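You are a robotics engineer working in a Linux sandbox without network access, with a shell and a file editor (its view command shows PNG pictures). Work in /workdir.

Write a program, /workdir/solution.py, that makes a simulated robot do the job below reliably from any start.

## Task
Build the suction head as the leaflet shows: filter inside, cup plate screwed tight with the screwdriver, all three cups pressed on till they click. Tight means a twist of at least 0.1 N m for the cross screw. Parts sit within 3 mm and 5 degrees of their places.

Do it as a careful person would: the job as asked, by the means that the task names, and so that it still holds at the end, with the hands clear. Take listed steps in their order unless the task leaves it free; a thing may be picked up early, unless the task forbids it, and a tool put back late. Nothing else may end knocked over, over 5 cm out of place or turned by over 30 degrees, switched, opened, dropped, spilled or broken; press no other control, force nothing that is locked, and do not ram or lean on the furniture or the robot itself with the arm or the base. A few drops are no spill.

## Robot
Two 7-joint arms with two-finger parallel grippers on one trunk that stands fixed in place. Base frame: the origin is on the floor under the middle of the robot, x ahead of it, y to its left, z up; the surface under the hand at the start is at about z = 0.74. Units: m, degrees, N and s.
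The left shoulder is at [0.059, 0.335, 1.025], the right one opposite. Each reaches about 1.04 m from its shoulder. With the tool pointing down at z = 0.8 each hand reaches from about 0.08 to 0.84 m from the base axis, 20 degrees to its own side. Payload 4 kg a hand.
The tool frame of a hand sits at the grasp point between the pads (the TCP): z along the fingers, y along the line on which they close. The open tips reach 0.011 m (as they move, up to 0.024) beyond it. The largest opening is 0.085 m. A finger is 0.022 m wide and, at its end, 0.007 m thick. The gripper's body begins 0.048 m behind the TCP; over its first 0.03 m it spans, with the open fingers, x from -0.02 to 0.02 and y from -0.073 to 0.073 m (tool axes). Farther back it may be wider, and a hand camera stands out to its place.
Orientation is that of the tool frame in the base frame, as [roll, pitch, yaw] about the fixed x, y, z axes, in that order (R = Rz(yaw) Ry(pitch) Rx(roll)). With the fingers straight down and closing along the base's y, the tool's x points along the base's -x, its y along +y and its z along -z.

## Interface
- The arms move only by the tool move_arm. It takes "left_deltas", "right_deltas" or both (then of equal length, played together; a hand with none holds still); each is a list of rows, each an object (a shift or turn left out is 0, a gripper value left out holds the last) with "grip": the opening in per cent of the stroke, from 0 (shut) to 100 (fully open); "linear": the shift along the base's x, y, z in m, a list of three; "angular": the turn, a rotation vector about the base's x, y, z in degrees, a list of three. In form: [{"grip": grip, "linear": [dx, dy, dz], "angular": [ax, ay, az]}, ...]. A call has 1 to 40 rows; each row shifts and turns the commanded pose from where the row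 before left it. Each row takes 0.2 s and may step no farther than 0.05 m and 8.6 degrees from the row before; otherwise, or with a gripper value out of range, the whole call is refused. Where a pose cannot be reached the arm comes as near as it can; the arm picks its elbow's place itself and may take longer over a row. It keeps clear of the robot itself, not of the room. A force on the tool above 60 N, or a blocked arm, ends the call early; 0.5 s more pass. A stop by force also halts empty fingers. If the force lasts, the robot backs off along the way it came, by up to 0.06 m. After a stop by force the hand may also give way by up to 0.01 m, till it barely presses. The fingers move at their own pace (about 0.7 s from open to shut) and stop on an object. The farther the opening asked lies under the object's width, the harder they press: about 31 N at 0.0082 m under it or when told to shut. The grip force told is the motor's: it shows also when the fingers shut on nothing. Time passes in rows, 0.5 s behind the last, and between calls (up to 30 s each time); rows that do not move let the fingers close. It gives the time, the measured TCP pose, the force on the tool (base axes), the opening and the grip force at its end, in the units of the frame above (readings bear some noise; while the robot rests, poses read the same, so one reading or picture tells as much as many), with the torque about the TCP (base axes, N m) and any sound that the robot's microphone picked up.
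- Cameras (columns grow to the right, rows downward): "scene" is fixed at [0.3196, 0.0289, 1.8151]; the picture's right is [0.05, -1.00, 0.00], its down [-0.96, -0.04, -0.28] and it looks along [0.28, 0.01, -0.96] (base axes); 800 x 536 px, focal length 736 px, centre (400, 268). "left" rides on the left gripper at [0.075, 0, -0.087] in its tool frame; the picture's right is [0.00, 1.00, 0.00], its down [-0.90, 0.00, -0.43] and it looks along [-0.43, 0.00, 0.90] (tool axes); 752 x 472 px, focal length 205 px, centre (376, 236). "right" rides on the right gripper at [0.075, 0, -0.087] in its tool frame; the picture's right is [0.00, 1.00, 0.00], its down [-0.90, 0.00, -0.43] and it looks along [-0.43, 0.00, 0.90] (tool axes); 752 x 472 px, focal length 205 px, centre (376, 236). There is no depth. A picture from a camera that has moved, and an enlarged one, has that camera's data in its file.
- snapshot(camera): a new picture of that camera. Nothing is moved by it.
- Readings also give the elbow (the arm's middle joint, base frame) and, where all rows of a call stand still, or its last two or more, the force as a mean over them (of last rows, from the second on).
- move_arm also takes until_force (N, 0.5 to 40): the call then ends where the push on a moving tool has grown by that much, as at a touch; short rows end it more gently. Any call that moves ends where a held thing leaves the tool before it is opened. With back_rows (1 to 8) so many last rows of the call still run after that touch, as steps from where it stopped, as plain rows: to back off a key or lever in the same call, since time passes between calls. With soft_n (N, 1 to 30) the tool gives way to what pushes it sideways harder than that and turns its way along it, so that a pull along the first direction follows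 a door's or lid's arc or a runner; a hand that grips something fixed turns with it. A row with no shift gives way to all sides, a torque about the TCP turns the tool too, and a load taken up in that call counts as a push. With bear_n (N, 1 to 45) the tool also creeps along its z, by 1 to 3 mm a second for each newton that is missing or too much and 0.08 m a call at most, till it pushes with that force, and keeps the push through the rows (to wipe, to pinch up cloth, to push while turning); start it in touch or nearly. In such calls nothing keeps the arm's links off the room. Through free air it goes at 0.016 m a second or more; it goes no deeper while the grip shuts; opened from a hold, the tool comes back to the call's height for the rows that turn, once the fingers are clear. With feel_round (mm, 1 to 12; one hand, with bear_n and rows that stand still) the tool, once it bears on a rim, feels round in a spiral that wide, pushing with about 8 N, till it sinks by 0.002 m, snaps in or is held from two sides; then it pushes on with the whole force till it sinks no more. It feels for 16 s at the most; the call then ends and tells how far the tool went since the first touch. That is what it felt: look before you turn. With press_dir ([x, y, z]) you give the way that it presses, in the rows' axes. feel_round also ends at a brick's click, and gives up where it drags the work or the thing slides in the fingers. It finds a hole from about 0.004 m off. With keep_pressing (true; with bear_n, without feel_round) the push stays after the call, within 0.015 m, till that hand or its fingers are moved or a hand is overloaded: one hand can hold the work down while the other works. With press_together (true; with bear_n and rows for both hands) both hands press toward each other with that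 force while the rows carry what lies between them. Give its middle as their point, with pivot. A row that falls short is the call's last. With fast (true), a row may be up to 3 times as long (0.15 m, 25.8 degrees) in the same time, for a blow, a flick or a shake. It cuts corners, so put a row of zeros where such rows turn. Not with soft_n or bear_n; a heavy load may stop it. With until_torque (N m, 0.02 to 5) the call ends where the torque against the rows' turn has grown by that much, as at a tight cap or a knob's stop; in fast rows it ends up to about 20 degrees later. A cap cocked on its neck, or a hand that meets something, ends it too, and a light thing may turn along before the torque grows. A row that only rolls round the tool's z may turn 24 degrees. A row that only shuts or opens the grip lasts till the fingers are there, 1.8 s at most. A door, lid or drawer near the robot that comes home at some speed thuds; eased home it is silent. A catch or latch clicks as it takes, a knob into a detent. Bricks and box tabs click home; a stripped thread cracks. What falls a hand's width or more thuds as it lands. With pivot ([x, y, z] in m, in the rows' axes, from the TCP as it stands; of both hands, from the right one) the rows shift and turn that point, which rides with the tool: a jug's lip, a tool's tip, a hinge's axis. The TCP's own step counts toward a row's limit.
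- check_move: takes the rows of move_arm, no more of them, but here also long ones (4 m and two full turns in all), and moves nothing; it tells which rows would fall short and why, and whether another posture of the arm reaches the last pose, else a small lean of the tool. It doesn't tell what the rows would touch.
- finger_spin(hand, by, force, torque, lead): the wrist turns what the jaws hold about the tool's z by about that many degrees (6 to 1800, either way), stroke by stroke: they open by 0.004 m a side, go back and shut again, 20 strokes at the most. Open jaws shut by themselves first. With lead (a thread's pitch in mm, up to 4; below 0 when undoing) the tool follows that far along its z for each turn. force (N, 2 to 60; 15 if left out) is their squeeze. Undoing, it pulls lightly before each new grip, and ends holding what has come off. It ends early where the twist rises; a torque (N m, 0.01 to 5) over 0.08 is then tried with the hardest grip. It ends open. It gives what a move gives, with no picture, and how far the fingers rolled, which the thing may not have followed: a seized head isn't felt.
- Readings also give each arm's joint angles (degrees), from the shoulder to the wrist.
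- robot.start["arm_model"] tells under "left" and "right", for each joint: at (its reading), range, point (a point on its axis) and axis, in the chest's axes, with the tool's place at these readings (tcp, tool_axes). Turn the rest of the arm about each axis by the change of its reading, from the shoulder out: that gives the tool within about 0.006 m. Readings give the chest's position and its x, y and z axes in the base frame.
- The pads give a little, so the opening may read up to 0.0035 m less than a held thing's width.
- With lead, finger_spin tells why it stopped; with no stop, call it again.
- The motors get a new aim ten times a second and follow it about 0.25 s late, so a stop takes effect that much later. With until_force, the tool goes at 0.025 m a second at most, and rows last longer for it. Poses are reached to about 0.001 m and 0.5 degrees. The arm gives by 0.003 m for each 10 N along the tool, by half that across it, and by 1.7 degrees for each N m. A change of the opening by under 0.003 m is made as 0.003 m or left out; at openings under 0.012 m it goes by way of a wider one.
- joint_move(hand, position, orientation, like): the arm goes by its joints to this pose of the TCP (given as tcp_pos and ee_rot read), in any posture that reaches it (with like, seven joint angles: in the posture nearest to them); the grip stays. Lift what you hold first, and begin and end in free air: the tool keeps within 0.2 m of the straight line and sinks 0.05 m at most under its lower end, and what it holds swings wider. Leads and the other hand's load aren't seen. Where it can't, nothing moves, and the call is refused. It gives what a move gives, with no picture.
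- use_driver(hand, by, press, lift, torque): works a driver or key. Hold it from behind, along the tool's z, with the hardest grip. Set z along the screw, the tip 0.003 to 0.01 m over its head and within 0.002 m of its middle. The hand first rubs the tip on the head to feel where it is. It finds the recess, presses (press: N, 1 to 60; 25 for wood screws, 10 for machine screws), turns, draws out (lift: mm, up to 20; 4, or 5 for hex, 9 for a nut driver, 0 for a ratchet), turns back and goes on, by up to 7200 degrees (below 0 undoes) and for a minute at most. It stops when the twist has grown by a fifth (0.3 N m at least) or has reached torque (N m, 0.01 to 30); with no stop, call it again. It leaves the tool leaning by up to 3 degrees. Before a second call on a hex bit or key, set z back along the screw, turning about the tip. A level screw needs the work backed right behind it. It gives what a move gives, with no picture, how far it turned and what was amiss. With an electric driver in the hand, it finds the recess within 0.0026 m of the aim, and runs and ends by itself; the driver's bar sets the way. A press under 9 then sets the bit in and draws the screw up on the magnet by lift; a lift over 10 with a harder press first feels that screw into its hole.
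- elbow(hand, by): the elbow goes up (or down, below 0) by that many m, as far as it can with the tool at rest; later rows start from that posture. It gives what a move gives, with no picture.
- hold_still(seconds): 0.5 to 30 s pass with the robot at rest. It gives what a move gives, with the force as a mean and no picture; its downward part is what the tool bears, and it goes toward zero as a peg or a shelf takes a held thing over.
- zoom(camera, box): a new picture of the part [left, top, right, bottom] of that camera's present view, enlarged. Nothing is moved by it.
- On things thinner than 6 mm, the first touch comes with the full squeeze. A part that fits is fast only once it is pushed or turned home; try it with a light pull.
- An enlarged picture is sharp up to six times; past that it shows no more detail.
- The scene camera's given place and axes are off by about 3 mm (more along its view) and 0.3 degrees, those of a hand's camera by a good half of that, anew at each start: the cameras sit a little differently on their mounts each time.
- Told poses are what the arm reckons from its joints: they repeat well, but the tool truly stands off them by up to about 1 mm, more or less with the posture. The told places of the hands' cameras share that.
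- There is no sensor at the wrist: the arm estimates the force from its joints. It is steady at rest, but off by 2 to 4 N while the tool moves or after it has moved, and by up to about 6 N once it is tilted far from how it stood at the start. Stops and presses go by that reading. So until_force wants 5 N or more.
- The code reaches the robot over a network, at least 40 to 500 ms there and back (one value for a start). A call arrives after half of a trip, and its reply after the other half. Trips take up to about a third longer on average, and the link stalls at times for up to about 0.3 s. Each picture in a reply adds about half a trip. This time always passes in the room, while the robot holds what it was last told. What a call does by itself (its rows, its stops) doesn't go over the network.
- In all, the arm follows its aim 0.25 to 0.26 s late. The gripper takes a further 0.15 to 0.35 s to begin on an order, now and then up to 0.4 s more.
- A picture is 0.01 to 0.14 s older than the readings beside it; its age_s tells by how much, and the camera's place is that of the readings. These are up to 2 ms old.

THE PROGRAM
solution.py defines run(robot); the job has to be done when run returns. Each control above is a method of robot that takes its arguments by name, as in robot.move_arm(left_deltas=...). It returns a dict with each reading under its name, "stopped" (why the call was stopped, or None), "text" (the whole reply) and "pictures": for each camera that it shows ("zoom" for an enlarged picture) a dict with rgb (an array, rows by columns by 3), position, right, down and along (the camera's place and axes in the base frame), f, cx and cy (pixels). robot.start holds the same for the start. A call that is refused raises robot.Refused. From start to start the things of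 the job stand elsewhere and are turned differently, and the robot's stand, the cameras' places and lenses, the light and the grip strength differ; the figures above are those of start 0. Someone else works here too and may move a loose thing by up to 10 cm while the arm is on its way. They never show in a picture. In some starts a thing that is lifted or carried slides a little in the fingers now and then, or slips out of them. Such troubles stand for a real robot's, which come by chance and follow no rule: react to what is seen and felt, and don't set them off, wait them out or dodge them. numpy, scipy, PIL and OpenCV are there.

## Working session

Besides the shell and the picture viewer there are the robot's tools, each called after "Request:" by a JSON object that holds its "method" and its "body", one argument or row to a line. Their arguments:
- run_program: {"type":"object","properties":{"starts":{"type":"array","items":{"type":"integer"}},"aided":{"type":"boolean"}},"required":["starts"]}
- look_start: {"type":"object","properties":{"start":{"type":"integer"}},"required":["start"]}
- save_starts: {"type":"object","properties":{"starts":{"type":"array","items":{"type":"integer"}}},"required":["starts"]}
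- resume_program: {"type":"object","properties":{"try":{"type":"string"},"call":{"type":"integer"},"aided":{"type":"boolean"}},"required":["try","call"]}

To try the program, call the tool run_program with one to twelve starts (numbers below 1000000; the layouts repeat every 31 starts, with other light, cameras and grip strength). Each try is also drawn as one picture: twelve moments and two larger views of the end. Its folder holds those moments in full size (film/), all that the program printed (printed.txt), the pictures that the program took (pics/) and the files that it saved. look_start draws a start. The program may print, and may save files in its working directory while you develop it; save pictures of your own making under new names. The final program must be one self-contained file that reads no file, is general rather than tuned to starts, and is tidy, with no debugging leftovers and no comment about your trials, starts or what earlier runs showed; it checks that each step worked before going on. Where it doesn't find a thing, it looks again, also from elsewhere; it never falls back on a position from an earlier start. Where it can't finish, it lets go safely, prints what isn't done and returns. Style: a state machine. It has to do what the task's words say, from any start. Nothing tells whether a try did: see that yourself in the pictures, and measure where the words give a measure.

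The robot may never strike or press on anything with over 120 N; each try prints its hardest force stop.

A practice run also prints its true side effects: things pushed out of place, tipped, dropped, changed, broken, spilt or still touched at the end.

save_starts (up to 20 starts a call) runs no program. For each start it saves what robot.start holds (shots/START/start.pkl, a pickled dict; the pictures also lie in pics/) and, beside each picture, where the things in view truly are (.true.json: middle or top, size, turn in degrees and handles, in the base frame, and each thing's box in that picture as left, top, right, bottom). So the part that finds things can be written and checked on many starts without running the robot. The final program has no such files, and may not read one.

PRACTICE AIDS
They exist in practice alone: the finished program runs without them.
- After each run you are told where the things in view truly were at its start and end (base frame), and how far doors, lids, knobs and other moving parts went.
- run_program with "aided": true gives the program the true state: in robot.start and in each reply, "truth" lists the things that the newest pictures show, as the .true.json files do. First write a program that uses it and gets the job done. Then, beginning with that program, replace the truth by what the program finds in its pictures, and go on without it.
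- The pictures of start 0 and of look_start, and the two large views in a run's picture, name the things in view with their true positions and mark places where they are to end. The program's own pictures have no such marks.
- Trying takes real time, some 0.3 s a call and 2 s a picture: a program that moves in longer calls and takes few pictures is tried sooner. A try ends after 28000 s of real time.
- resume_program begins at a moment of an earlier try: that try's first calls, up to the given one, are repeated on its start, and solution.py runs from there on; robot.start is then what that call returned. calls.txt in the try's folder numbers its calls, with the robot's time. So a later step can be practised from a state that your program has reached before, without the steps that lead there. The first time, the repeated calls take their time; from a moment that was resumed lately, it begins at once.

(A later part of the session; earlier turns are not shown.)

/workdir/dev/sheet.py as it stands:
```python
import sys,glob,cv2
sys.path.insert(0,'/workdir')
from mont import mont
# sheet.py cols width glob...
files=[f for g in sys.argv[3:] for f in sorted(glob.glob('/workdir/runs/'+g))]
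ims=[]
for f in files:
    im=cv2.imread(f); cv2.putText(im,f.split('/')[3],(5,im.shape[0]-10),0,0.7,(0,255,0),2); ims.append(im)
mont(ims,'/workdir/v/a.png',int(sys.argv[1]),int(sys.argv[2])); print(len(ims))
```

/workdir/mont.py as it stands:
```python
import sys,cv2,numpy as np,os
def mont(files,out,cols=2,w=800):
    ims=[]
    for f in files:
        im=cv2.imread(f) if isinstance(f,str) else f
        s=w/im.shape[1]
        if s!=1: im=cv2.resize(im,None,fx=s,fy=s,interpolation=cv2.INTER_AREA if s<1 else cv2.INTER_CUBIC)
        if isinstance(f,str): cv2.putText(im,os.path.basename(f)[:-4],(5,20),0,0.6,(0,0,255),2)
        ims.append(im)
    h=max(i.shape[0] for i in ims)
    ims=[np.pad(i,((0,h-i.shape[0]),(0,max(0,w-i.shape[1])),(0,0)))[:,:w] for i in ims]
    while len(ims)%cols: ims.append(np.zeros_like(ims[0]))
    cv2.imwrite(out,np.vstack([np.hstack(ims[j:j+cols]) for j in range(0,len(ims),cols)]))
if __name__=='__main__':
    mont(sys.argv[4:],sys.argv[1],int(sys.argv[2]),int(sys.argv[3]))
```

View /workdir/v/a.png

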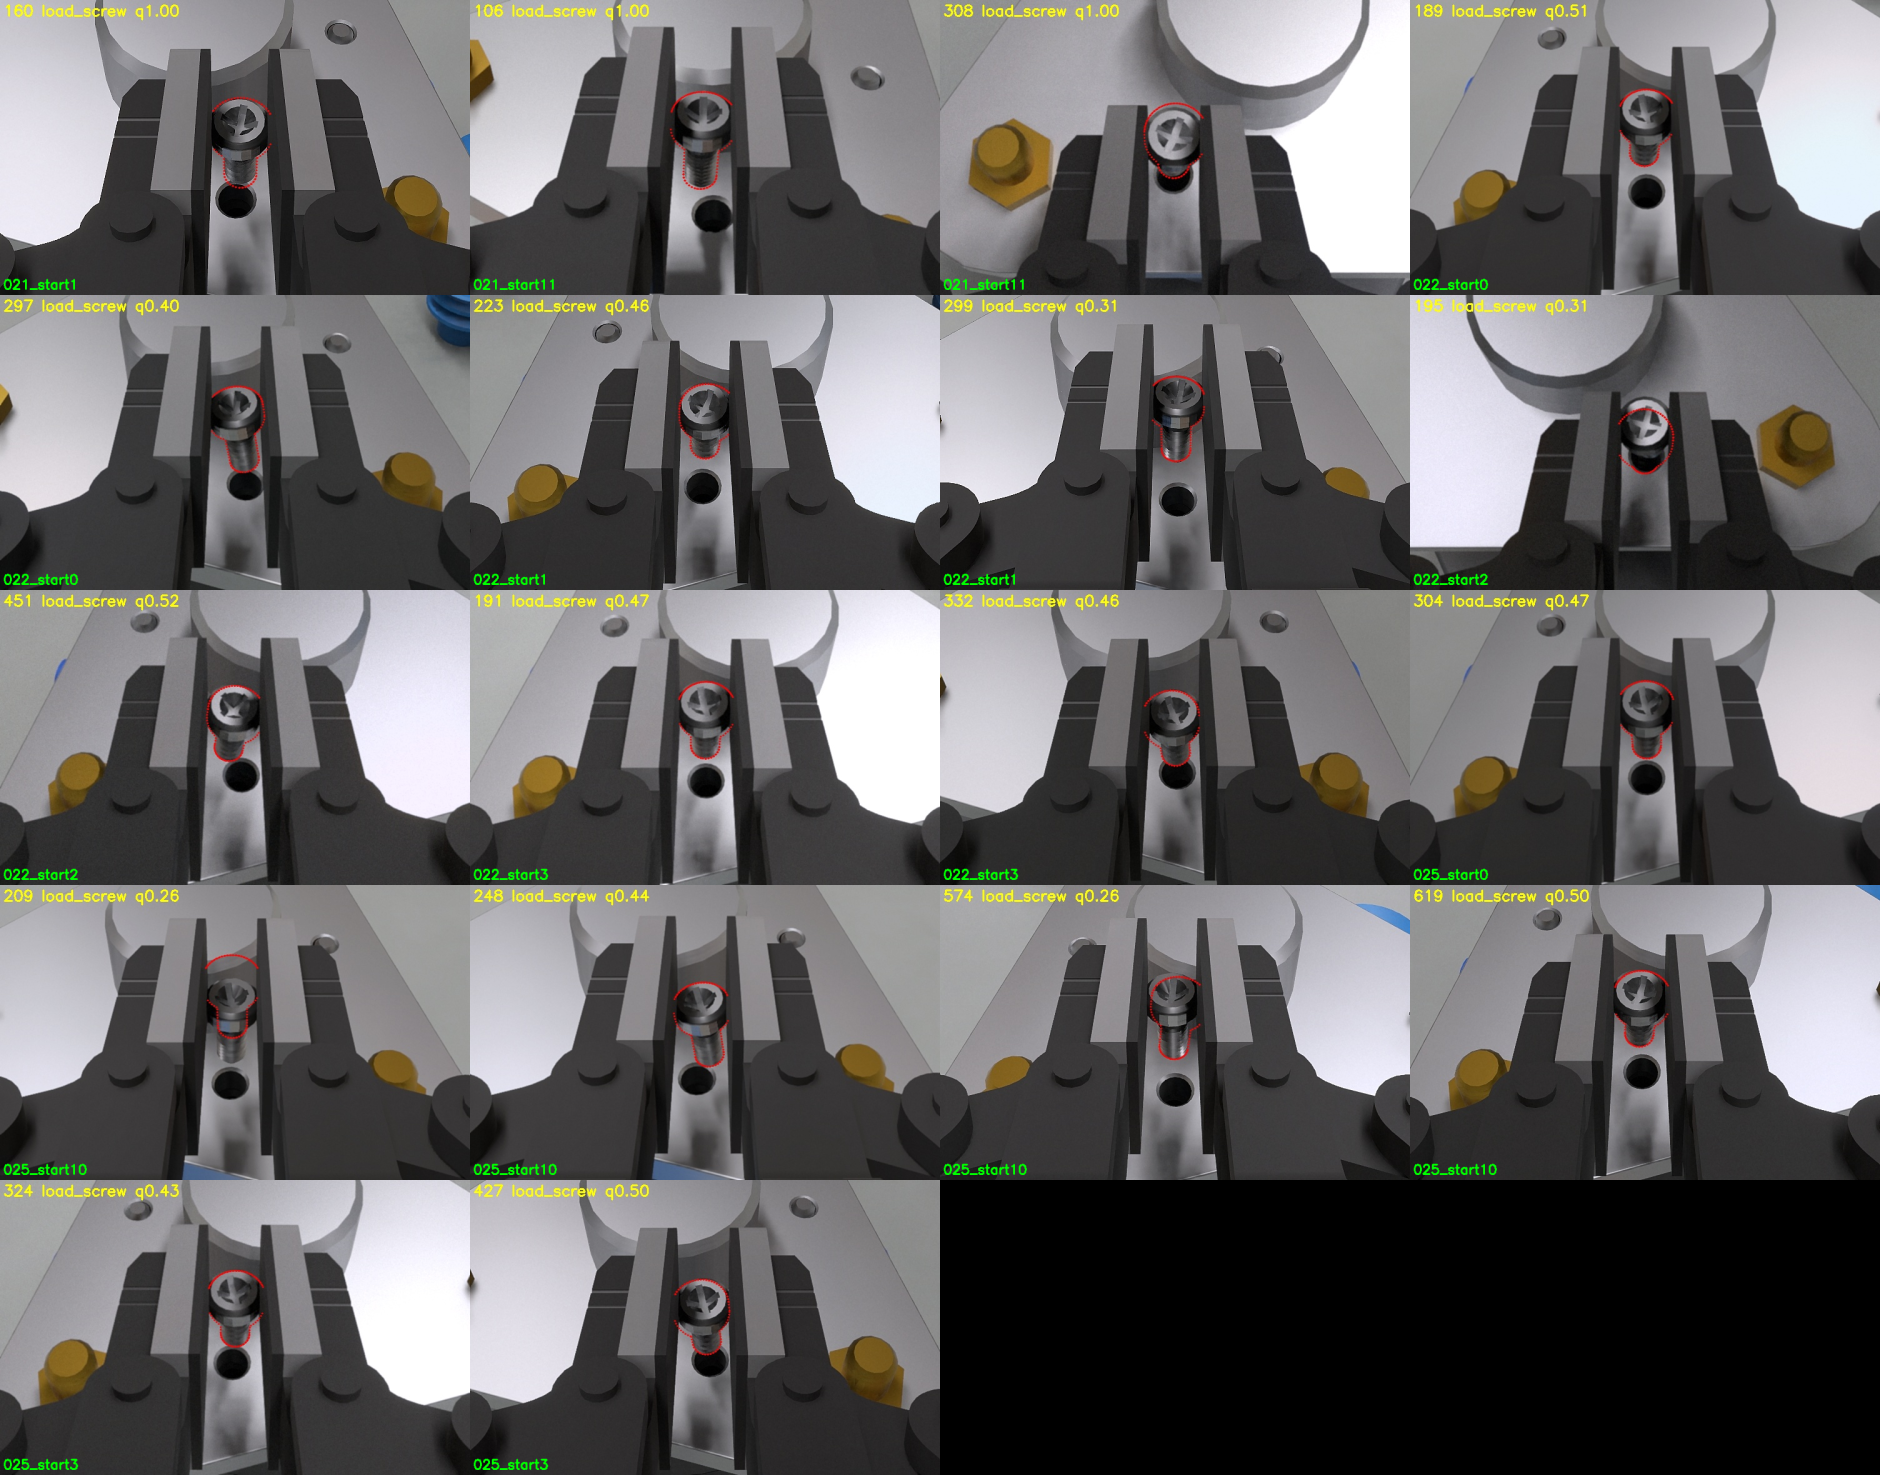

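```bash
cd /workdir && grep -v "fit in confirm" runs/025_start3/log.txt | cut -c1-180 | sed -n '8,110p'
```

```text
[33 42s]   see(scene) cup q0.78 at [ 0.6556 -0.2313  0.758 ] tilt 0 | off [0.6 0.7 0. ] tilt 0 yaw -112.0
[34 42s]   see(scene) cup q0.79 at [0.4985 0.16   0.758 ] tilt 0 | off [ 0.5 -0.   0. ] tilt 0 yaw -53.0
[35 42s]   see(scene) cup q0.77 at [ 0.7727 -0.2023  0.758 ] tilt 0 | off [0.7 0.7 0. ] tilt 0 yaw 158.0
[36 42s]   see(scene) filter q0.72 at [0.7729 0.2931 0.759 ] tilt 0 | off [0.9 0.1 0. ] tilt 0 yaw 48.0
[37 42s]   see(scene) plate q0.74 at [0.6276 0.4443 0.755 ] tilt 0 yaw 131.4 | off [ 0.6 -0.7  0. ] tilt 0 yaw 131.0
[38 42s]   see(scene) screwdriver q0.58 at [ 0.5428 -0.0191  0.7548] tilt 87
[48 42s]   see(scene) screw q0.49 at [ 0.7594 -0.255   0.7443] tilt 78 | off [ 1.4 -0.   0.3] tilt 78 yaw -113.0
[49 42s]   see(scene) screw q0.50 at [0.6754 0.0205 0.7443] tilt 78 | off [ 1.4 -0.5  0.3] tilt 78 yaw 75.0
[54 56s]   see(hand) filter q0.73 at [0.7727 0.2929 0.759 ] tilt 0 | off [ 0.7 -0.1  0. ] tilt 0 yaw 48.0
[54 56s]  grasp filter left [0.7712 0.2955 0.7897] yaw 120 lean 10@120 open 0.048 cost 1.7
[67 76s]   closed 0.032 off [ 0.3 -0.5  0.1] q [-1.0, 66.4, -0.2, 41.8, -9.1, 67.1, 64.6]
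[72 82s]   load filter q0.65 at [0.6497 0.1414 0.8522] tilt 1 | off [-0.3  0.4 -1.8] tilt 0 yaw 47.0 moved [-1.3 -0.4  1.9] [ 0.3  0.6 -0.6] open 0.032
[72 82s]   fit in bring q0.79 moved [ 0.3 -0.1  0. ] [0. 0. 0.] to [0.6504 0.14   0.791 ]
[72 82s]  set_in [0.6495 0.1408 0.8427] yaw 118 lean 9@119 q [14.5, 44.6, 0.8, 70.8, -9.0, 58.0, 51.3]
[78 91s]    poke True [ 0.4  0.2 20.5] [-0.8, -1.6, 1.3]
[86 104s]    poke False [-0.6  0.9 -1.9] [-1.5, -1.1, 2.7]
[89 109s] STATE insert_filter
[92 113s] STATE clear_round_housing
[93 113s] STATE seat_plate
[100 122s]   see(hand) plate q0.77 at [0.6275 0.4442 0.755 ] tilt 0 yaw 131.3 | off [ 0.5 -0.8  0. ] tilt 0 yaw 131.0
[100 122s]  grasp plate left [0.6166 0.4346 0.7737] yaw 90 lean 0@-180 open 0.058 cost 0.0
[113 142s]   closed 0.0419 off [-0.4 -0.3  0.4] q [-9.2, 51.2, 2.8, 79.4, -2.8, 49.6, 102.4]
[118 151s]   load plate q0.69 at [0.6369 0.1409 0.8659] tilt 1 yaw -90.4 | off [ 0.9 -0.1  0.9] tilt 0 yaw -91.0 moved [ 0.4  0.5 -0.6] [ 0.1  0.4 -0.1] open 0.0419
[118 151s]  set_in [0.6497 0.1404 0.8485] yaw -132 lean 0@91 q [33.2, 52.8, 36.8, 60.0, -29.5, 75.3, -49.4]
[124 161s]    poke True [0.2 0.6 0.7] [-0.6, 0.1, -0.5]
[127 166s] STATE seat_plate
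[130 171s] STATE stand_screw
[137 180s]   see(hand) screw q0.63 at [0.6775 0.0165 0.7563] tilt 78 | off [ 3.5 -4.5 12.3] tilt 78 yaw 75.0
[142 188s]   see(hand) screw q0.56 at [0.664  0.0159 0.7563] tilt 78 | off [-10.   -5.1  12.3] tilt 78 yaw 75.0
[146 193s]   see(hand) screw q0.43 at [0.6731 0.0204 0.7443] tilt 78 | off [-0.9 -0.6  0.3] tilt 78 yaw 75.0
[153 208s]   see(hand) screw q0.60 at [0.68   0.0151 0.7563] tilt 78 | off [ 6.  -5.9 12.3] tilt 78 yaw 75.0
[153 208s] !! stand_screw: the screw looks different from each side
[154 210s] STATE stand_screw
[162 224s]   see(hand) screw q0.55 at [0.6676 0.0167 0.7563] tilt 78 | off [-6.4 -4.3 12.3] tilt 78 yaw 75.0
[162 224s]  grasp screw left [0.6523 0.0104 0.7778] yaw 22 lean 10@-158 open 0.018 cost 6.0
[177 247s]   closed 0.0182 off [ 0.1 -0.4 -0.3] q [30.3, 60.5, -4.5, 58.2, 14.8, 56.5, 117.3]
[177 247s] !! stand_screw: the fingers did not close on the screw
[178 248s] STATE stand_screw
[192 254s]   see(scene) screw q0.47 at [0.6742 0.0207 0.7443] tilt 78 | off [ 0.2 -0.3  0.3] tilt 78 yaw 75.0
[196 263s]   see(hand) screw q0.54 at [ 0.759  -0.2549  0.7443] tilt 78 | off [1.  0.1 0.3] tilt 78 yaw -113.0
[201 271s]   see(hand) screw q0.51 at [ 0.7596 -0.2548  0.7443] tilt 78 | off [1.6 0.2 0.3] tilt 78 yaw -113.0
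[206 279s]   see(hand) screw q0.54 at [ 0.7587 -0.2549  0.7443] tilt 78 | off [0.7 0.1 0.3] tilt 78 yaw -113.0
[211 286s]   see(hand) screw q0.49 at [ 0.7598 -0.2548  0.7443] tilt 78 | off [1.8 0.2 0.3] tilt 78 yaw -113.0
[211 286s] !! stand_screw: the screw looks different from each side
[212 288s] STATE stand_screw
[221 301s]   see(hand) screw q0.61 at [0.6763 0.0161 0.7563] tilt 78 | off [ 2.3 -4.9 12.3] tilt 78 yaw 75.0
[226 309s]   see(hand) screw q0.55 at [0.664  0.0156 0.7563] tilt 78 | off [-10.   -5.4  12.3] tilt 78 yaw 75.0
[226 309s]  grasp screw left [0.653  0.0109 0.7775] yaw 23 lean 30@-157 open 0.018 cost 1.9
[241 332s]   closed 0.0182 off [0.1 0.3 0.1] q [44.8, 57.2, 9.7, 74.2, 29.5, 39.0, 94.9]
[241 332s] !! stand_screw: the fingers did not close on the screw
[242 334s] STATE stand_screw
[256 339s]   see(scene) screw q0.51 at [0.6755 0.0204 0.7443] tilt 78 | off [ 1.5 -0.6  0.3] tilt 78 yaw 75.0
[261 349s]   see(hand) screw q0.51 at [ 0.759  -0.2548  0.7443] tilt 78 | off [1.  0.2 0.3] tilt 78 yaw -113.0
[266 357s]   see(hand) screw q0.50 at [ 0.7596 -0.2547  0.7443] tilt 78 | off [1.6 0.3 0.3] tilt 78 yaw -113.0
[266 357s]  grasp screw right [ 0.7563 -0.2557  0.7658] yaw -163 lean 10@-163 open 0.018 cost 4.6
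[281 380s]   closed 0.0109 off [0.  0.1 1. ] q [3.4, 62.1, -4.3, 56.8, 2.3, 51.2, 10.2]
[288 396s]  put down [0.428  0.0822 0.8162] yaw 150 lean 9@151
[301 401s]   see(scene) screw q0.53 at [0.43   0.0821 0.7443] tilt 78 | off [1.  1.1 0.3] tilt 78 yaw -156.0
[305 410s]   see(hand) screw q0.46 at [0.4289 0.0816 0.7443] tilt 78 | off [-0.1  0.6  0.3] tilt 78 yaw -156.0
[305 410s]  grasp screw left [0.4433 0.0735 0.7658] yaw 151 lean 10@-29 open 0.018 cost 5.0
[319 431s]   closed 0.0106 off [-0.2  0.   0.8] q [49.2, 49.4, 26.7, 92.8, -25.0, 54.3, 16.8]
[324 441s]   load screw q0.43 at [0.6502 0.1749 0.8419] tilt 3 | off [ 0.2  0.9 -0.1] tilt 1 yaw 119.0 moved [0.2 0.  0.1] [0.5 2.9 0.1] open 0.0106
[324 441s]   fit in bring q0.62 moved [0.1 0.8 0. ] [0. 0. 0.] to [0.6506 0.1759 0.817 ]
[324 441s]  set_in [0.6467 0.1923 0.8472] yaw 104 lean 65@104 q [-20.8, 59.6, -9.3, 87.8, -71.4, 66.0, 143.3]
[330 450s]    poke False [-0.8  0.2 -2.2] [-1.8, 1.3, 1.9]
[333 455s] STATE stand_screw
[342 467s]   see(hand) screw q0.62 at [0.6775 0.0165 0.7563] tilt 78 | off [ 3.5 -4.5 12.3] tilt 78 yaw 75.0
[347 476s]   see(hand) screw q0.56 at [0.6638 0.016  0.7563] tilt 78 | off [-10.2  -5.   12.3] tilt 78 yaw 75.0
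[353 489s]   see(hand) screw q0.50 at [0.6762 0.022  0.7443] tilt 78 | off [2.2 1.  0.3] tilt 78 yaw 75.0
[360 502s]   see(hand) screw q0.59 at [0.6749 0.0208 0.7443] tilt 78 | off [ 0.9 -0.2  0.3] tilt 78 yaw 75.0
[360 502s] !! stand_screw: the screw looks different from each side
[361 505s] STATE stand_screw
[369 517s]   see(hand) screw q0.61 at [0.6748 0.0209 0.7443] tilt 78 | off [ 0.8 -0.1  0.3] tilt 78 yaw 75.0
[369 517s]  grasp screw left [0.6721 0.0267 0.765 ] yaw 115 lean 0@-180 open 0.026 cost 5.1
[383 538s]   closed 0.0185 off [ 0.7 -0.8  1.3] q [30.9, 67.5, 14.5, 43.6, -14.2, 69.9, 44.1]
[390 555s]  put down [0.4329 0.0314 0.816 ] yaw -120 lean 0@-165
[403 561s]   see(scene) screw q0.53 at [0.4361 0.0364 0.7443] tilt 78 | off [1.1 0.4 0.3] tilt 78 yaw -158.0
[407 571s]   see(hand) screw q0.47 at [0.4364 0.0369 0.7443] tilt 78 | off [1.4 0.9 0.3] tilt 78 yaw -158.0
[407 571s]  grasp screw right [0.4508 0.0289 0.7658] yaw 151 lean 10@-29 open 0.018 cost 5.0
[422 593s]   closed 0.0109 off [-0.   0.2  0.7] q [41.1, 50.8, 6.8, 83.5, -18.1, 51.8, -53.5]
[427 605s]   load screw q0.50 at [0.6488 0.1044 0.8407] tilt 5 | off [ 0.8 -0.6  0.7] tilt 3 yaw -90.0 moved [-0.9 -0.3  0.1] [-1.5  2.9 -4.4] open 0.0109
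[427 605s]   fit in bring q0.55 moved [ 0.7 -0.3  0. ] [0. 0. 0.] to [0.6504 0.1048 0.817 ]
[427 605s]  set_in [0.6472 0.0885 0.8482] yaw -109 lean 65@-104 q [-17.2, 82.3, -68.1, 88.2, -0.8, 5.9, 84.2]
[433 614s]    poke False [-0.3 -0.1 -1.7] [-1.6, 1.3, 2.2]
[436 619s] STATE stand_screw
[439 624s] STATE take_driver
[445 631s]   see(hand) screwdriver q0.52 at [ 0.5435 -0.018   0.7548] tilt 87 | off [ 0.5  2.  -0.2] tilt 0 yaw -102.0
[445 631s]  grasp screwdriver right [ 0.54   -0.0336  0.7708] yaw -103 lean 0@-180 open 0.022 cost 0.5
[458 651s]   closed 0.0063 off [-0.3  0.6  0.4] q [14.4, 56.8, -33.8, 78.5, 34.7, 55.5, 21.2]
[466 664s]   fit in hand_over q0.54 moved [ 1.   2.1 -2.1] [ 0.6 -0.3  0.3] to [0.4213 0.0193 0.8804]
[476 681s] STATE tighten
[482 693s]   fit in drive q0.66 moved [0.2 0.8 0. ] [0. 0. 0.] to [0.6507 0.1758 0.815 ]
[489 703s]   bit [ -1.9   1.9 159.7] q [0.52, 0.55, 0.58, 0.56, 0.63, 0.56] lean 0 [30.9, 49.2, 40.9, 42.4, -29.9, 95.7, -112.5]
[493 712s]    touch [ 0.1  1.2 -3. ]
[495 721s]    twist 270 8.2 None [-2.6  0.2 -3.7] [-2.7, 1.7, 5.3] j7 140.9
[503 740s]   bit [ -2.4   2.4 159.6] q [0.71, 0.68, 0.67, 0.38, 0.78, 0.74] lean 0 [27.4, 48.3, 29.8, 41.0, -21.5, 95.1, -116.1]
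[507 749s]    touch [ 0.5  1.7 -3.7]
[509 758s]    twist 270 8.2 None [-2.1  0.9 -4.6] [-1.8, -0.9, 8.4] j7 138.0
[517 778s]   bit [ -3.6   1.6 159.8] q [0.66, 0.5, 0.67, 0.67, 0.65, 0.0] lean 0 [24.6, 48.2, 21.1, 39.6, -15.1, 95.1, -118.9]
[521 787s]    touch [ 0.1  0.5 -4.7]
[523 796s]    twist 270 8.2 None [-1.7  0.7 -5.4] [-2.4, -1.8, 8.4] j7 135.8
[531 816s]   bit [ -3.9   1.2 159.7] q [0.69, 0.68, 0.61, 0.4, 0.72, 0.0] lean 0 [22.9, 47.9, 15.7, 39.5, -11.2, 94.8, -121.1]
[534 824s]    touch [-0.1  0.7 -4.9]
```

```bash
cd /workdir && grep -v "fit in confirm" runs/025_start3/log.txt | cut -c1-150 | sed -n '111,220p'
```

```text
[536 832s]    twist 270 8.2 None [-1.3  0.1 -6. ] [-3.4, -1.3, 9.7] j7 135.1
[544 852s]   bit [ -3.6   1.5 159.6] q [0.71, 0.59, 0.61, 0.6, 0.0, 0.72] lean 0 [21.3, 47.6, 9.6, 39.7, -6.0, 94.1, -123.1]
[548 862s]    touch [-0.2  1.3 -6.1]
[550 873s]    twist 270 8.2 None [-2.   0.4 -6.9] [-0.5, 0.1, 8.3] j7 132.9
[558 893s]   bit [ -4.3   1.2 159.5] q [0.69, 0.58, 0.65, 0.42, 0.0, 0.0] lean 0 [19.8, 47.7, 6.1, 39.3, -4.1, 94.3, -124.1]
[562 903s]    touch [ 0.1  0.8 -6.5]
[564 911s]    twist 270 8.2 None [-2.   0.2 -7.3] [-0.6, -1.1, 9.8] j7 131.8
[572 930s]   bit [ -5.6   1.6 159.5] q [0.73, 0.69, 0.68, 0.63, 0.0, 0.0] lean 0 [19.2, 47.9, 3.9, 38.9, -2.2, 94.6, -124.8]
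[576 940s]    touch [ 0.4  0.6 -7.6]
[579 961s]    twist 270 3.0 None [-0.9  1.2 -8.3] [-2.1, -1.5, 9.5] j7 131.3
[587 981s]   bit [ -5.    0.9 159.6] q [0.68, 0.51, 0.55, 0.54, 0.66, 0.0] lean 0 [18.2, 48.3, -0.3, 38.1, 1.3, 95.2, -126.1]
[591 991s]    touch [-0.4  0.6 -7.9]
[594 1015s]    stop: stopped in row 30 (left hand): the torque grew by the amount asked; the commanded pose is now the measured one
[594 1015s]    twist 270 3.0 268.1042025437597 [-1.3  0.2 -9. ] [-1.2, -0.2, -0.3] j7 128.7
[595 1016s]    stop: stopped in row 3 (left hand): the torque grew by the amount asked; the commanded pose is now the measured one
[595 1016s]    twist 18 2.0 3.998572748286805 [-1.2  0.3 -9.1] [1.2, -1.5, -0.3] j7 132.5
[596 1018s] STATE tighten
[601 1031s]   fit in drive q0.70 moved [1.  0.9 0. ] [0. 0. 0.] to [0.6508 0.106  0.815 ]
[607 1040s]   bit [ -4.4   1.2 159.7] q [0.73, 0.56, 0.64, 0.6, 0.79, 0.0] lean 0 [16.6, 48.3, -5.7, 38.4, 5.7, 94.7, -121.8]
[611 1048s]    touch [ 0.8  1.1 -2.3]
[613 1056s]    twist 270 8.2 None [-1.3  0.8 -4.1] [-0.8, -2.0, 9.2] j7 132.9
[621 1076s]   bit [ -5.5   1.1 159.5] q [0.73, 0.72, 0.7, 0.68, 0.0, 0.0] lean 0 [16.7, 48.0, -5.2, 39.0, 5.1, 94.2, -122.1]
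[625 1085s]    touch [ 1.3  0.8 -2.7]
[627 1093s]    twist 270 8.2 None [-1.3  0.6 -4.6] [-1.2, -1.1, 11.2] j7 133.5
[635 1114s]   bit [ -6.    1.3 159.5] q [0.75, 0.58, 0.67, 0.4, 0.0, 0.0] lean 0 [16.8, 48.4, -5.5, 38.2, 5.6, 94.9, -121.9]
[638 1122s]    touch [ 1.1  1.1 -4.5]
[640 1132s]    twist 270 8.2 None [-1.   0.7 -5.3] [-2.9, -2.4, 9.2] j7 133.6
[648 1152s]   bit [ -6.6   1.2 159.5] q [0.73, 0.58, 0.67, 0.65, 0.0, 0.0] lean 0 [16.5, 48.6, -6.5, 38.0, 6.4, 95.3, -122.1]
[652 1161s]    touch [ 1.3  0.4 -5.4]
[654 1169s]    twist 270 8.2 None [-0.3  0.9 -6.1] [-1.5, -1.7, 7.5] j7 133.4
[662 1189s]   bit [ -6.5   0.6 159.6] q [0.7, 0.71, 0.59, 0.39, 0.69, 0.0] lean 0 [16.1, 48.5, -7.5, 38.3, 7.2, 94.9, -122.1]
[666 1199s]    touch [ 1.   0.6 -5.2]
[668 1207s]    twist 270 8.2 None [-0.8  0.5 -7.1] [-1.0, -1.1, 8.4] j7 132.9
[676 1227s]   bit [ -6.9   0.8 159.4] q [0.74, 0.55, 0.66, 0.41, 0.0, 0.0] lean 0 [15.6, 48.1, -9.6, 39.2, 8.8, 94.2, -123.0]
[680 1237s]    touch [ 0.7  0.6 -6.8]
[682 1245s]    twist 270 8.2 None [-0.4  0.6 -7.4] [-0.8, 0.1, 9.8] j7 132.8
[690 1265s]   bit [ -5.    0.6 159.5] q [0.72, 0.54, 0.6, 0.4, 0.0, 0.73] lean 0 [15.2, 48.8, -11.6, 38.0, 10.7, 95.3, -124.1]
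[694 1274s]    touch [ 0.4  2.1 -7.5]
[697 1296s]    twist 270 3.0 None [-2.4  0.7 -8.3] [0.2, -1.8, 8.3] j7 131.0
[705 1316s]   bit [ -6.1   0.3 159.3] q [0.68, 0.0, 0.72, 0.72, 0.75, 0.0] lean 0 [14.5, 48.3, -12.5, 39.4, 10.7, 94.1, -124.3]
[709 1325s]    touch [ 0.8  1.4 -7.1]
[711 1333s]    twist 270 8.2 None [-1.5  0.3 -9.1] [-1.7, 0.5, 7.8] j7 132.1
[719 1353s]   bit [ -7.4   0.6 159.3] q [0.75, 0.71, 0.71, 0.43, 0.0, 0.0] lean 0 [14.5, 48.9, -13.1, 38.1, 11.3, 95.1, -124.4]
[723 1363s]    touch [ 0.9  0.4 -9. ]
[724 1367s]    stop: stopped in row 9 (left hand): the torque grew by the amount asked; the commanded pose is now the measured one
[724 1367s]    twist 270 3.0 23.90992701777856 [ 1.1  0.2 -9. ] [-0.9, -1.8, 0.7] j7 -105.3
[725 1369s]    stop: stopped in row 4 (left hand): the torque grew by the amount asked; the commanded pose is now the measured one
[725 1369s]    twist 18 2.0 5.906139345387332 [ 1.3 -0.1 -9. ] [0.8, -1.6, -0.5] j7 -99.8
[726 1371s] STATE return_driver
[733 1382s]   fit in hand_over q0.54 moved [-0.6  1.3  0.1] [-0.5 -0.4  0.4] to [0.4193 0.0181 0.8833]
[750 1415s]  put down [ 0.5403 -0.0337  0.8173] yaw -103 lean 1@177
[754 1419s]   see(scene) screwdriver q0.56 at [ 0.5448 -0.0159  0.7548] tilt 87
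[754 1419s] STATE press_cup
[760 1427s]   see(hand) cup q0.70 at [0.4984 0.1596 0.758 ] tilt 0 | off [ 0.4 -0.4  0. ] tilt 0 yaw -53.0
[760 1427s]  grasp cup left [0.4984 0.1596 0.7791] yaw 120 lean 0@-180 open 0.055 cost 0.7
[773 1446s]   closed 0.0251 off [0.7 0.2 2. ] q [-12.5, 58.7, -59.3, 99.4, 59.1, 59.0, -9.1]
[778 1452s]   load cup q0.63 at [0.6797 0.1909 0.876 ] tilt 2 | off [ 0.7 -0.1  0. ] tilt 1 yaw -60.0 moved [-0.8 -0.7  1.6] [ 0.5 -1.7  0.3] open 0.0
[778 1452s]   fit in bring q0.70 moved [-0.1  0.2  0. ] [0. 0. 0.] to [0.6795 0.1902 0.828 ]
[778 1452s]  set_in [0.6791 0.1898 0.8686] yaw 120 lean 2@104 q [-6.7, 63.7, -62.7, 51.1, 52.9, 87.6, 23.2]
[784 1461s]    poke True [0.1 0.2 6.8] [-1.5, -0.4, 1.1]
[785 1463s]    press 14 False [-5.1, 1.0, 12.7] [0.6796 0.1904 0.8316]
[786 1465s]     ['heard: snap']
[786 1465s]    press 20 True [-7.1, 1.3, 19.9] [0.6805 0.1896 0.8267]
[790 1472s] STATE press_cup
[799 1484s]   see(hand) cup q0.69 at [ 0.6557 -0.2311  0.758 ] tilt 0 | off [0.7 0.9 0. ] tilt 0 yaw -112.0
[799 1484s]  grasp cup right [ 0.6557 -0.2325  0.779 ] yaw -90 lean 10@-90 open 0.055 cost 1.7
[812 1504s]   closed 0.0264 off [ 0.  -0.3  2.5] q [-13.8, 60.5, -38.6, 71.1, 28.4, 56.2, 66.2]
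[817 1512s]   load cup q0.68 at [0.5936 0.141  0.8781] tilt 1 | off [1.6 1.  1.1] tilt 1 yaw 172.0 moved [ 1.4 -0.1  0.3] [ 0.   0.  -0.1] open 0.0396
[817 1512s]   fit in bring q0.52 moved [1.2 0.5 0. ] [0. 0. 0.] to [0.5934 0.1411 0.828 ]
[817 1512s]  set_in [0.5905 0.1404 0.8676] yaw -166 lean 10@-167 q [39.3, 57.0, -13.0, 43.3, 16.8, 71.8, -35.3]
[823 1521s]    poke True [ 0.1 -0.3  8.1] [1.3, -1.1, 2.8]
[824 1522s]    press 14 False [-1.0, -3.5, 12.8] [0.5944 0.1412 0.8337]
[825 1524s]    press 20 False [-1.2, -4.0, 19.0] [0.5969 0.1419 0.8319]
[826 1526s]     ['heard: snap']
[826 1526s]    press 27 True [-2.4, -5.1, 25.0] [0.5972 0.1434 0.8271]
[830 1533s] STATE press_cup
[839 1546s]   see(hand) cup q0.65 at [ 0.7732 -0.2018  0.758 ] tilt 0 | off [1.2 1.2 0. ] tilt 0 yaw 158.0
[839 1546s]  grasp cup right [ 0.7722 -0.2028  0.779 ] yaw -135 lean 10@-135 open 0.055 cost 3.1
[852 1566s]   closed 0.0251 off [0.6 0.2 2.2] q [2.5, 67.3, -16.0, 43.7, 10.0, 61.8, 33.1]
[857 1573s]   load cup q0.67 at [0.6797 0.0905 0.8789] tilt 1 | off [1.7 1.5 1.9] tilt 0 yaw 137.0 moved [ 1.6 -0.1 -0.9] [-0.2 -1.3 -0.2] open 0.0376
[857 1573s]   fit in bring q0.50 moved [1.4 1.3 0. ] [0. 0. 0.] to [0.68   0.0908 0.828 ]
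[857 1573s]  set_in [0.6776 0.0894 0.866 ] yaw -151 lean 11@-151 q [32.7, 64.3, -8.1, 26.8, 8.4, 79.1, -7.0]
[863 1581s]    poke True [ 0.1 -0.   9.1] [0.8, -0.9, 0.6]
[864 1583s]    press 14 False [-2.4, -2.6, 12.9] [0.6812 0.0912 0.8345]
[865 1585s]     ['heard: snap']
[865 1585s]    press 20 True [-3.9, -4.6, 18.9] [0.6823 0.0921 0.8297]
[869 1592s] STATE press_cup
[872 1596s] !! The suction head is built.
[872 1596s] cpu 54
```

```bash
cd /workdir && grep -h "fit in drive" runs/02*/log.txt | cut -c1-120; python3 dev/sheet.py 3 620 '025*/dbg/*drive*.jpg' '024*/dbg/*drive*.jpg'; ls runs/025_start10/dbg/*confirm*.jpg | tail -8
```

```text
[359 429s]   fit in drive q0.68 moved [-0.4 -1.4  0. ] [0. 0. 0.] to [0.5994 0.1233 0.815 ]
[488 792s]   fit in drive q0.37 moved [-0.8  2.5  0. ] [0. 0. 0.] to [0.5983 0.0573 0.815 ]
[493 797s]   fit in drive q0.37 moved [-0.5  2.7  0. ] [0. 0. 0.] to [0.5986 0.0575 0.815 ]
[498 802s]   fit in drive q0.37 moved [-0.8  2.7  0. ] [0. 0. 0.] to [0.5984 0.0575 0.815 ]
[503 806s]   fit in drive q0.37 moved [-0.6  2.7  0. ] [0. 0. 0.] to [0.5986 0.0574 0.815 ]
[508 811s]   fit in drive q0.37 moved [-0.7  2.7  0. ] [0. 0. 0.] to [0.5984 0.0574 0.815 ]
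[513 815s]   fit in drive q0.37 moved [-0.7  2.8  0. ] [0. 0. 0.] to [0.5985 0.0575 0.815 ]
[518 820s]   fit in drive q0.37 moved [-0.8  2.6  0. ] [0. 0. 0.] to [0.5983 0.0573 0.815 ]
[523 824s]   fit in drive q0.37 moved [-0.8  2.7  0. ] [0. 0. 0.] to [0.5983 0.0574 0.815 ]
[528 829s]   fit in drive q0.36 moved [-0.7  2.5  0. ] [0. 0. 0.] to [0.5984 0.0572 0.815 ]
[533 833s]   fit in drive q0.37 moved [-0.7  2.5  0. ] [0. 0. 0.] to [0.5984 0.0573 0.815 ]
[538 838s]   fit in drive q0.37 moved [-0.7  2.6  0. ] [0. 0. 0.] to [0.5985 0.0574 0.815 ]
[543 842s]   fit in drive q0.37 moved [-0.7  2.6  0. ] [0. 0. 0.] to [0.5984 0.0573 0.815 ]
[548 847s]   fit in drive q0.38 moved [-0.7  2.8  0. ] [0. 0. 0.] to [0.5985 0.0575 0.815 ]
[553 852s]   fit in drive q0.37 moved [-1.   2.5  0. ] [0. 0. 0.] to [0.5982 0.0573 0.815 ]
[558 856s]   fit in drive q0.36 moved [-0.6  2.5  0. ] [0. 0. 0.] to [0.5985 0.0573 0.815 ]
[674 1056s]   fit in drive q0.41 moved [-0.2 -0.8  0. ] [0. 0. 0.] to [0.6502 0.075  0.815 ]
[802 1424s]   fit in drive q0.71 moved [-0.3 -1.3  0. ] [0. 0. 0.] to [0.6498 0.0045 0.815 ]
[482 693s]   fit in drive q0.66 moved [0.2 0.8 0. ] [0. 0. 0.] to [0.6507 0.1758 0.815 ]
[601 1031s]   fit in drive q0.70 moved [1.  0.9 0. ] [0. 0. 0.] to [0.6508 0.106  0.815 ]
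29
runs/025_start10/dbg/109_confirm.jpg
runs/025_start10/dbg/110_confirm.jpg
runs/025_start10/dbg/138_confirm.jpg
runs/025_start10/dbg/142_confirm.jpg
runs/025_start10/dbg/143_confirm.jpg
runs/025_start10/dbg/147_confirm.jpg
runs/025_start10/dbg/148_confirm.jpg
runs/025_start10/dbg/149_confirm.jpg
```

View /workdir/v/a.png

```text
read_image /workdir/v/a.png failed: ret.returncode=1, ret.stderr=b'convert: the picture is 1860x4150 pixels; each side may be at most 4096\n'
```

```bash
cd /workdir && python3 dev/sheet.py 3 620 '025_start10/dbg/*drive*.jpg' '025_start3/dbg/*drive*.jpg' "025_start0/dbg/$(ls runs/025_start0/dbg/ | grep drive.jpg | sed -n 2p)" '025_start10/dbg/14[38]_confirm.jpg' '025_start10/dbg/142_confirm.jpg'; sed -n '/\[668 /,/\[741 /p' runs/025_start10/log.txt | cut -c1-200; awk '$1>=660 && $1<=690' runs/025_start10/moves.txt | cut -c1-230
```

```text
14
[668 1044s] STATE tighten
[674 1056s]   fit in drive q0.41 moved [-0.2 -0.8  0. ] [0. 0. 0.] to [0.6502 0.075  0.815 ]
[681 1067s]   bit [  9.1  -0.5 157.4] q [0.47, 0.29, 0.26, 0.34, 0.54, 0.35] lean 1 [31.0, 53.2, 20.9, 29.4, -16.7, 97.7, -120.2]
[684 1075s]    touch [-0.6 -1.  -2.5]
[686 1083s]    twist 270 8.2 None [ 0.7 -0.7 -4.2] [-1.3, -0.5, 8.8] j7 138.7
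[695 1106s]   bit [  4.1  -0.2 155.8] q [0.0, 0.0, 0.75, 0.63, 0.12, 0.11] lean 0 [27.7, 53.5, 13.1, 28.4, -13.4, 97.3, -121.3]
[699 1115s]    touch [-0.4 -0.2 -3.6]
[701 1124s]    twist 270 8.2 None [ 0.3 -0.6 -4.3] [-3.6, 1.9, 10.2] j7 137.6
[709 1145s]   bit [  3.8  -0.4 156.3] q [0.76, 0.76, 0.67, 0.67, 0.0, 0.0] lean 0 [27.5, 54.0, 8.3, 27.1, -7.6, 98.0, -123.0]
[712 1153s]    touch [-0.2 -0.9 -4.7]
[714 1161s]    twist 270 8.2 None [ 0.5 -0.8 -5.7] [-2.4, 2.2, 10.3] j7 136.4
[722 1182s]   bit [  3.8   0.  156.1] q [0.75, 0.64, 0.67, 0.66, 0.8, 0.79] lean 0 [25.7, 54.6, 0.7, 25.9, -1.7, 98.7, -125.2]
[726 1191s]    touch [-0.1 -0.5 -5.1]
[728 1199s]    twist 270 8.2 None [ 0.3 -0.4 -6. ] [-3.1, -0.2, 10.2] j7 135.0
[736 1220s]   bit [ -2.7  -0.9 155.8] q [0.7, 0.0, 0.69, 0.62, 0.12, 0.1] lean 0 [24.7, 54.6, -2.9, 26.1, 1.1, 98.5, -125.6]
[739 1228s]    touch [-0.4 -1.4 -5.9]
[741 1236s]    twist 270 8.2 None [ 1.2 -0.9 -6.7] [-2.1, 0.8, 9.0] j7 134.5
661 move_arm left 3 {} [] [0.4184, 0.0946, 0.9558] [135.5, -0.6, 0.6] F [0.1, 1.4, -0.2] w 0.0564 0.0 [-10.9, 22.5, -17.7, 118.4, -53.8, 48.9, 34.4] 
663 move_arm left 3 {} [] [0.4174, 0.0951, 0.9556] [134.9, -0.4, 0.3] F [-0.5, 2.7, -1.4] w 0.0564 0.1 [-11.3, 22.9, -17.8, 118.3, -54.0, 49.5, 35.0] 
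664 move_arm left 17 {'until_force': 8} [] [0.4198, 0.0513, 0.9143] [135.4, -0.3, 0.2] F [-0.1, 3.3, -0.5] w 0.0564 0.1 [-5.8, 29.2, -20.8, 119.4, -60.3, 39.3, 38.6] 
665 move_arm left 1 {} [{'grip': 0.0}] [0.4197, 0.0516, 0.9143] [135.4, -0.3, 0.2] F [0.3, 3.2, -0.2] w 0.0293 27.9 [-5.9, 29.2, -20.7, 119.4, -60.3, 39.3, 38.6] 
666 move_arm right 1 {} [{'grip': 36.588235294117645}] [0.4207, -0.0111, 0.8791] [180.0, -41.6, 90.3] F [0.0, 0.2, 2.5] w 0.0308 0.0 [1.5, 34.1, -21.8, 117.6, -61.9, 31.1, 126.5] 
668 move_arm right 7 {} [] [0.4203, -0.0715, 0.9466] [179.9, -41.5, 90.3] F [0.2, 0.8, 2.3] w 0.0308 0.0 [-4.7, 23.3, -17.0, 116.3, -51.4, 45.9, 118.3] 
670 move_arm right 14 {} [] [0.2804, -0.55, 0.9501] [179.8, -0.4, 89.9] F [-0.3, 0.6, 0.0] w 0.0308 0.1 [-35.8, 7.5, 11.0, 118.1, -2.2, 54.8, 137.9] 
672 move_arm left 31 {} [] [0.6486, 0.0767, 1.0179] [178.9, 0.5, 98.9] F [-0.1, 0.0, -0.1] w 0.0289 27.6 [29.2, 50.0, 21.2, 35.2, -16.1, 95.3, -116.0] 
676 move_arm left 4 {} [] [0.6477, 0.0423, 1.0112] [179.0, 0.5, 99.4] F [-0.1, 1.4, -0.4] w 0.0289 27.9 [31.0, 53.3, 21.0, 29.3, -16.8, 97.7, -120.2] 
677 move_arm left 28 {'until_force': 5} [] [0.648, 0.0426, 1.0024] [178.9, 0.5, 99.4] F [-0.5, 0.9, 0.7] w 0.0289 27.9 [31.4, 52.9, 21.0, 31.9, -16.6, 95.5, -119.8] stopped in row 16 (left hand): the force on the tool changed by a
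678 move_arm left 28 {'until_force': 5} [] [0.6477, 0.0426, 1.0024] [178.9, 0.5, 99.4] F [-0.2, 0.9, 1.0] w 0.0289 28.1 [31.4, 52.9, 20.9, 32.0, -16.6, 95.5, -119.8] stopped in row 6 (left hand): the force on the tool changed by a
679 move_arm left 3 {} [] [0.6473, 0.0424, 1.0115] [178.9, 0.5, 99.4] F [-0.5, 0.3, -1.7] w 0.0289 28.3 [31.1, 53.2, 20.9, 29.6, -16.7, 97.5, -120.2] 
682 move_arm left 9 {} [] [0.6512, 0.0746, 0.9961] [-179.9, 3.2, 99.3] F [-1.1, 1.2, -0.1] w 0.0289 28.0 [28.0, 49.9, 19.7, 39.4, -17.9, 91.0, -115.1] 
684 move_arm left 19 {'until_force': 5} [] [0.6506, 0.0747, 0.9882] [-179.9, 3.2, 99.3] F [0.0, 0.0, 1.2] w 0.0289 27.6 [28.3, 49.8, 19.6, 41.1, -17.8, 89.5, -114.9] stopped in row 14 (left hand): the force on the tool changed by 
685 move_arm left 30 {'bear_n': 10, 'press_dir': [4.243103022922464e-19, 4.212349398054142e-18, -1.0], 'until_torque': 0.4} [] [0.6514, 0.0759, 0.9866] [180.0, 3.1, -146.7] F [-1.9, -0.1, 8.4] w 0.0289 27.8 [18.4, 51.0, -19.3, 40.
686 move_arm left 3 {'bear_n': 10, 'press_dir': [4.243103022922464e-19, 4.212349398054142e-18, -1.0], 'until_torque': 0.4} [] [0.6513, 0.0759, 0.9865] [-179.9, 3.2, -170.9] F [-1.3, -0.5, 8.8] w 0.0289 27.5 [16.1, 50.4, -24.2, 42.
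687 move_arm left 7 {} [] [0.6518, 0.0759, 1.0098] [-179.8, 3.1, -171.0] F [0.2, 1.4, -1.4] w 0.0289 27.5 [16.7, 50.4, -24.2, 38.1, 20.3, 91.4, 139.8] 
689 move_arm left 40 {} [] [0.6512, 0.0429, 1.028] [178.0, 2.3, 70.8] F [-0.1, -1.1, -0.3] w 0.0289 27.5 [26.9, 53.0, 9.8, 26.1, -10.2, 99.1, -93.7] 
690 move_arm left 8 {} [] [0.6515, 0.041, 1.0146] [-179.8, 3.0, 99.4] F [-1.5, 0.4, -1.4] w 0.0289 28.0 [27.6, 53.7, 13.1, 27.2, -13.5, 98.2, -121.4] 
```

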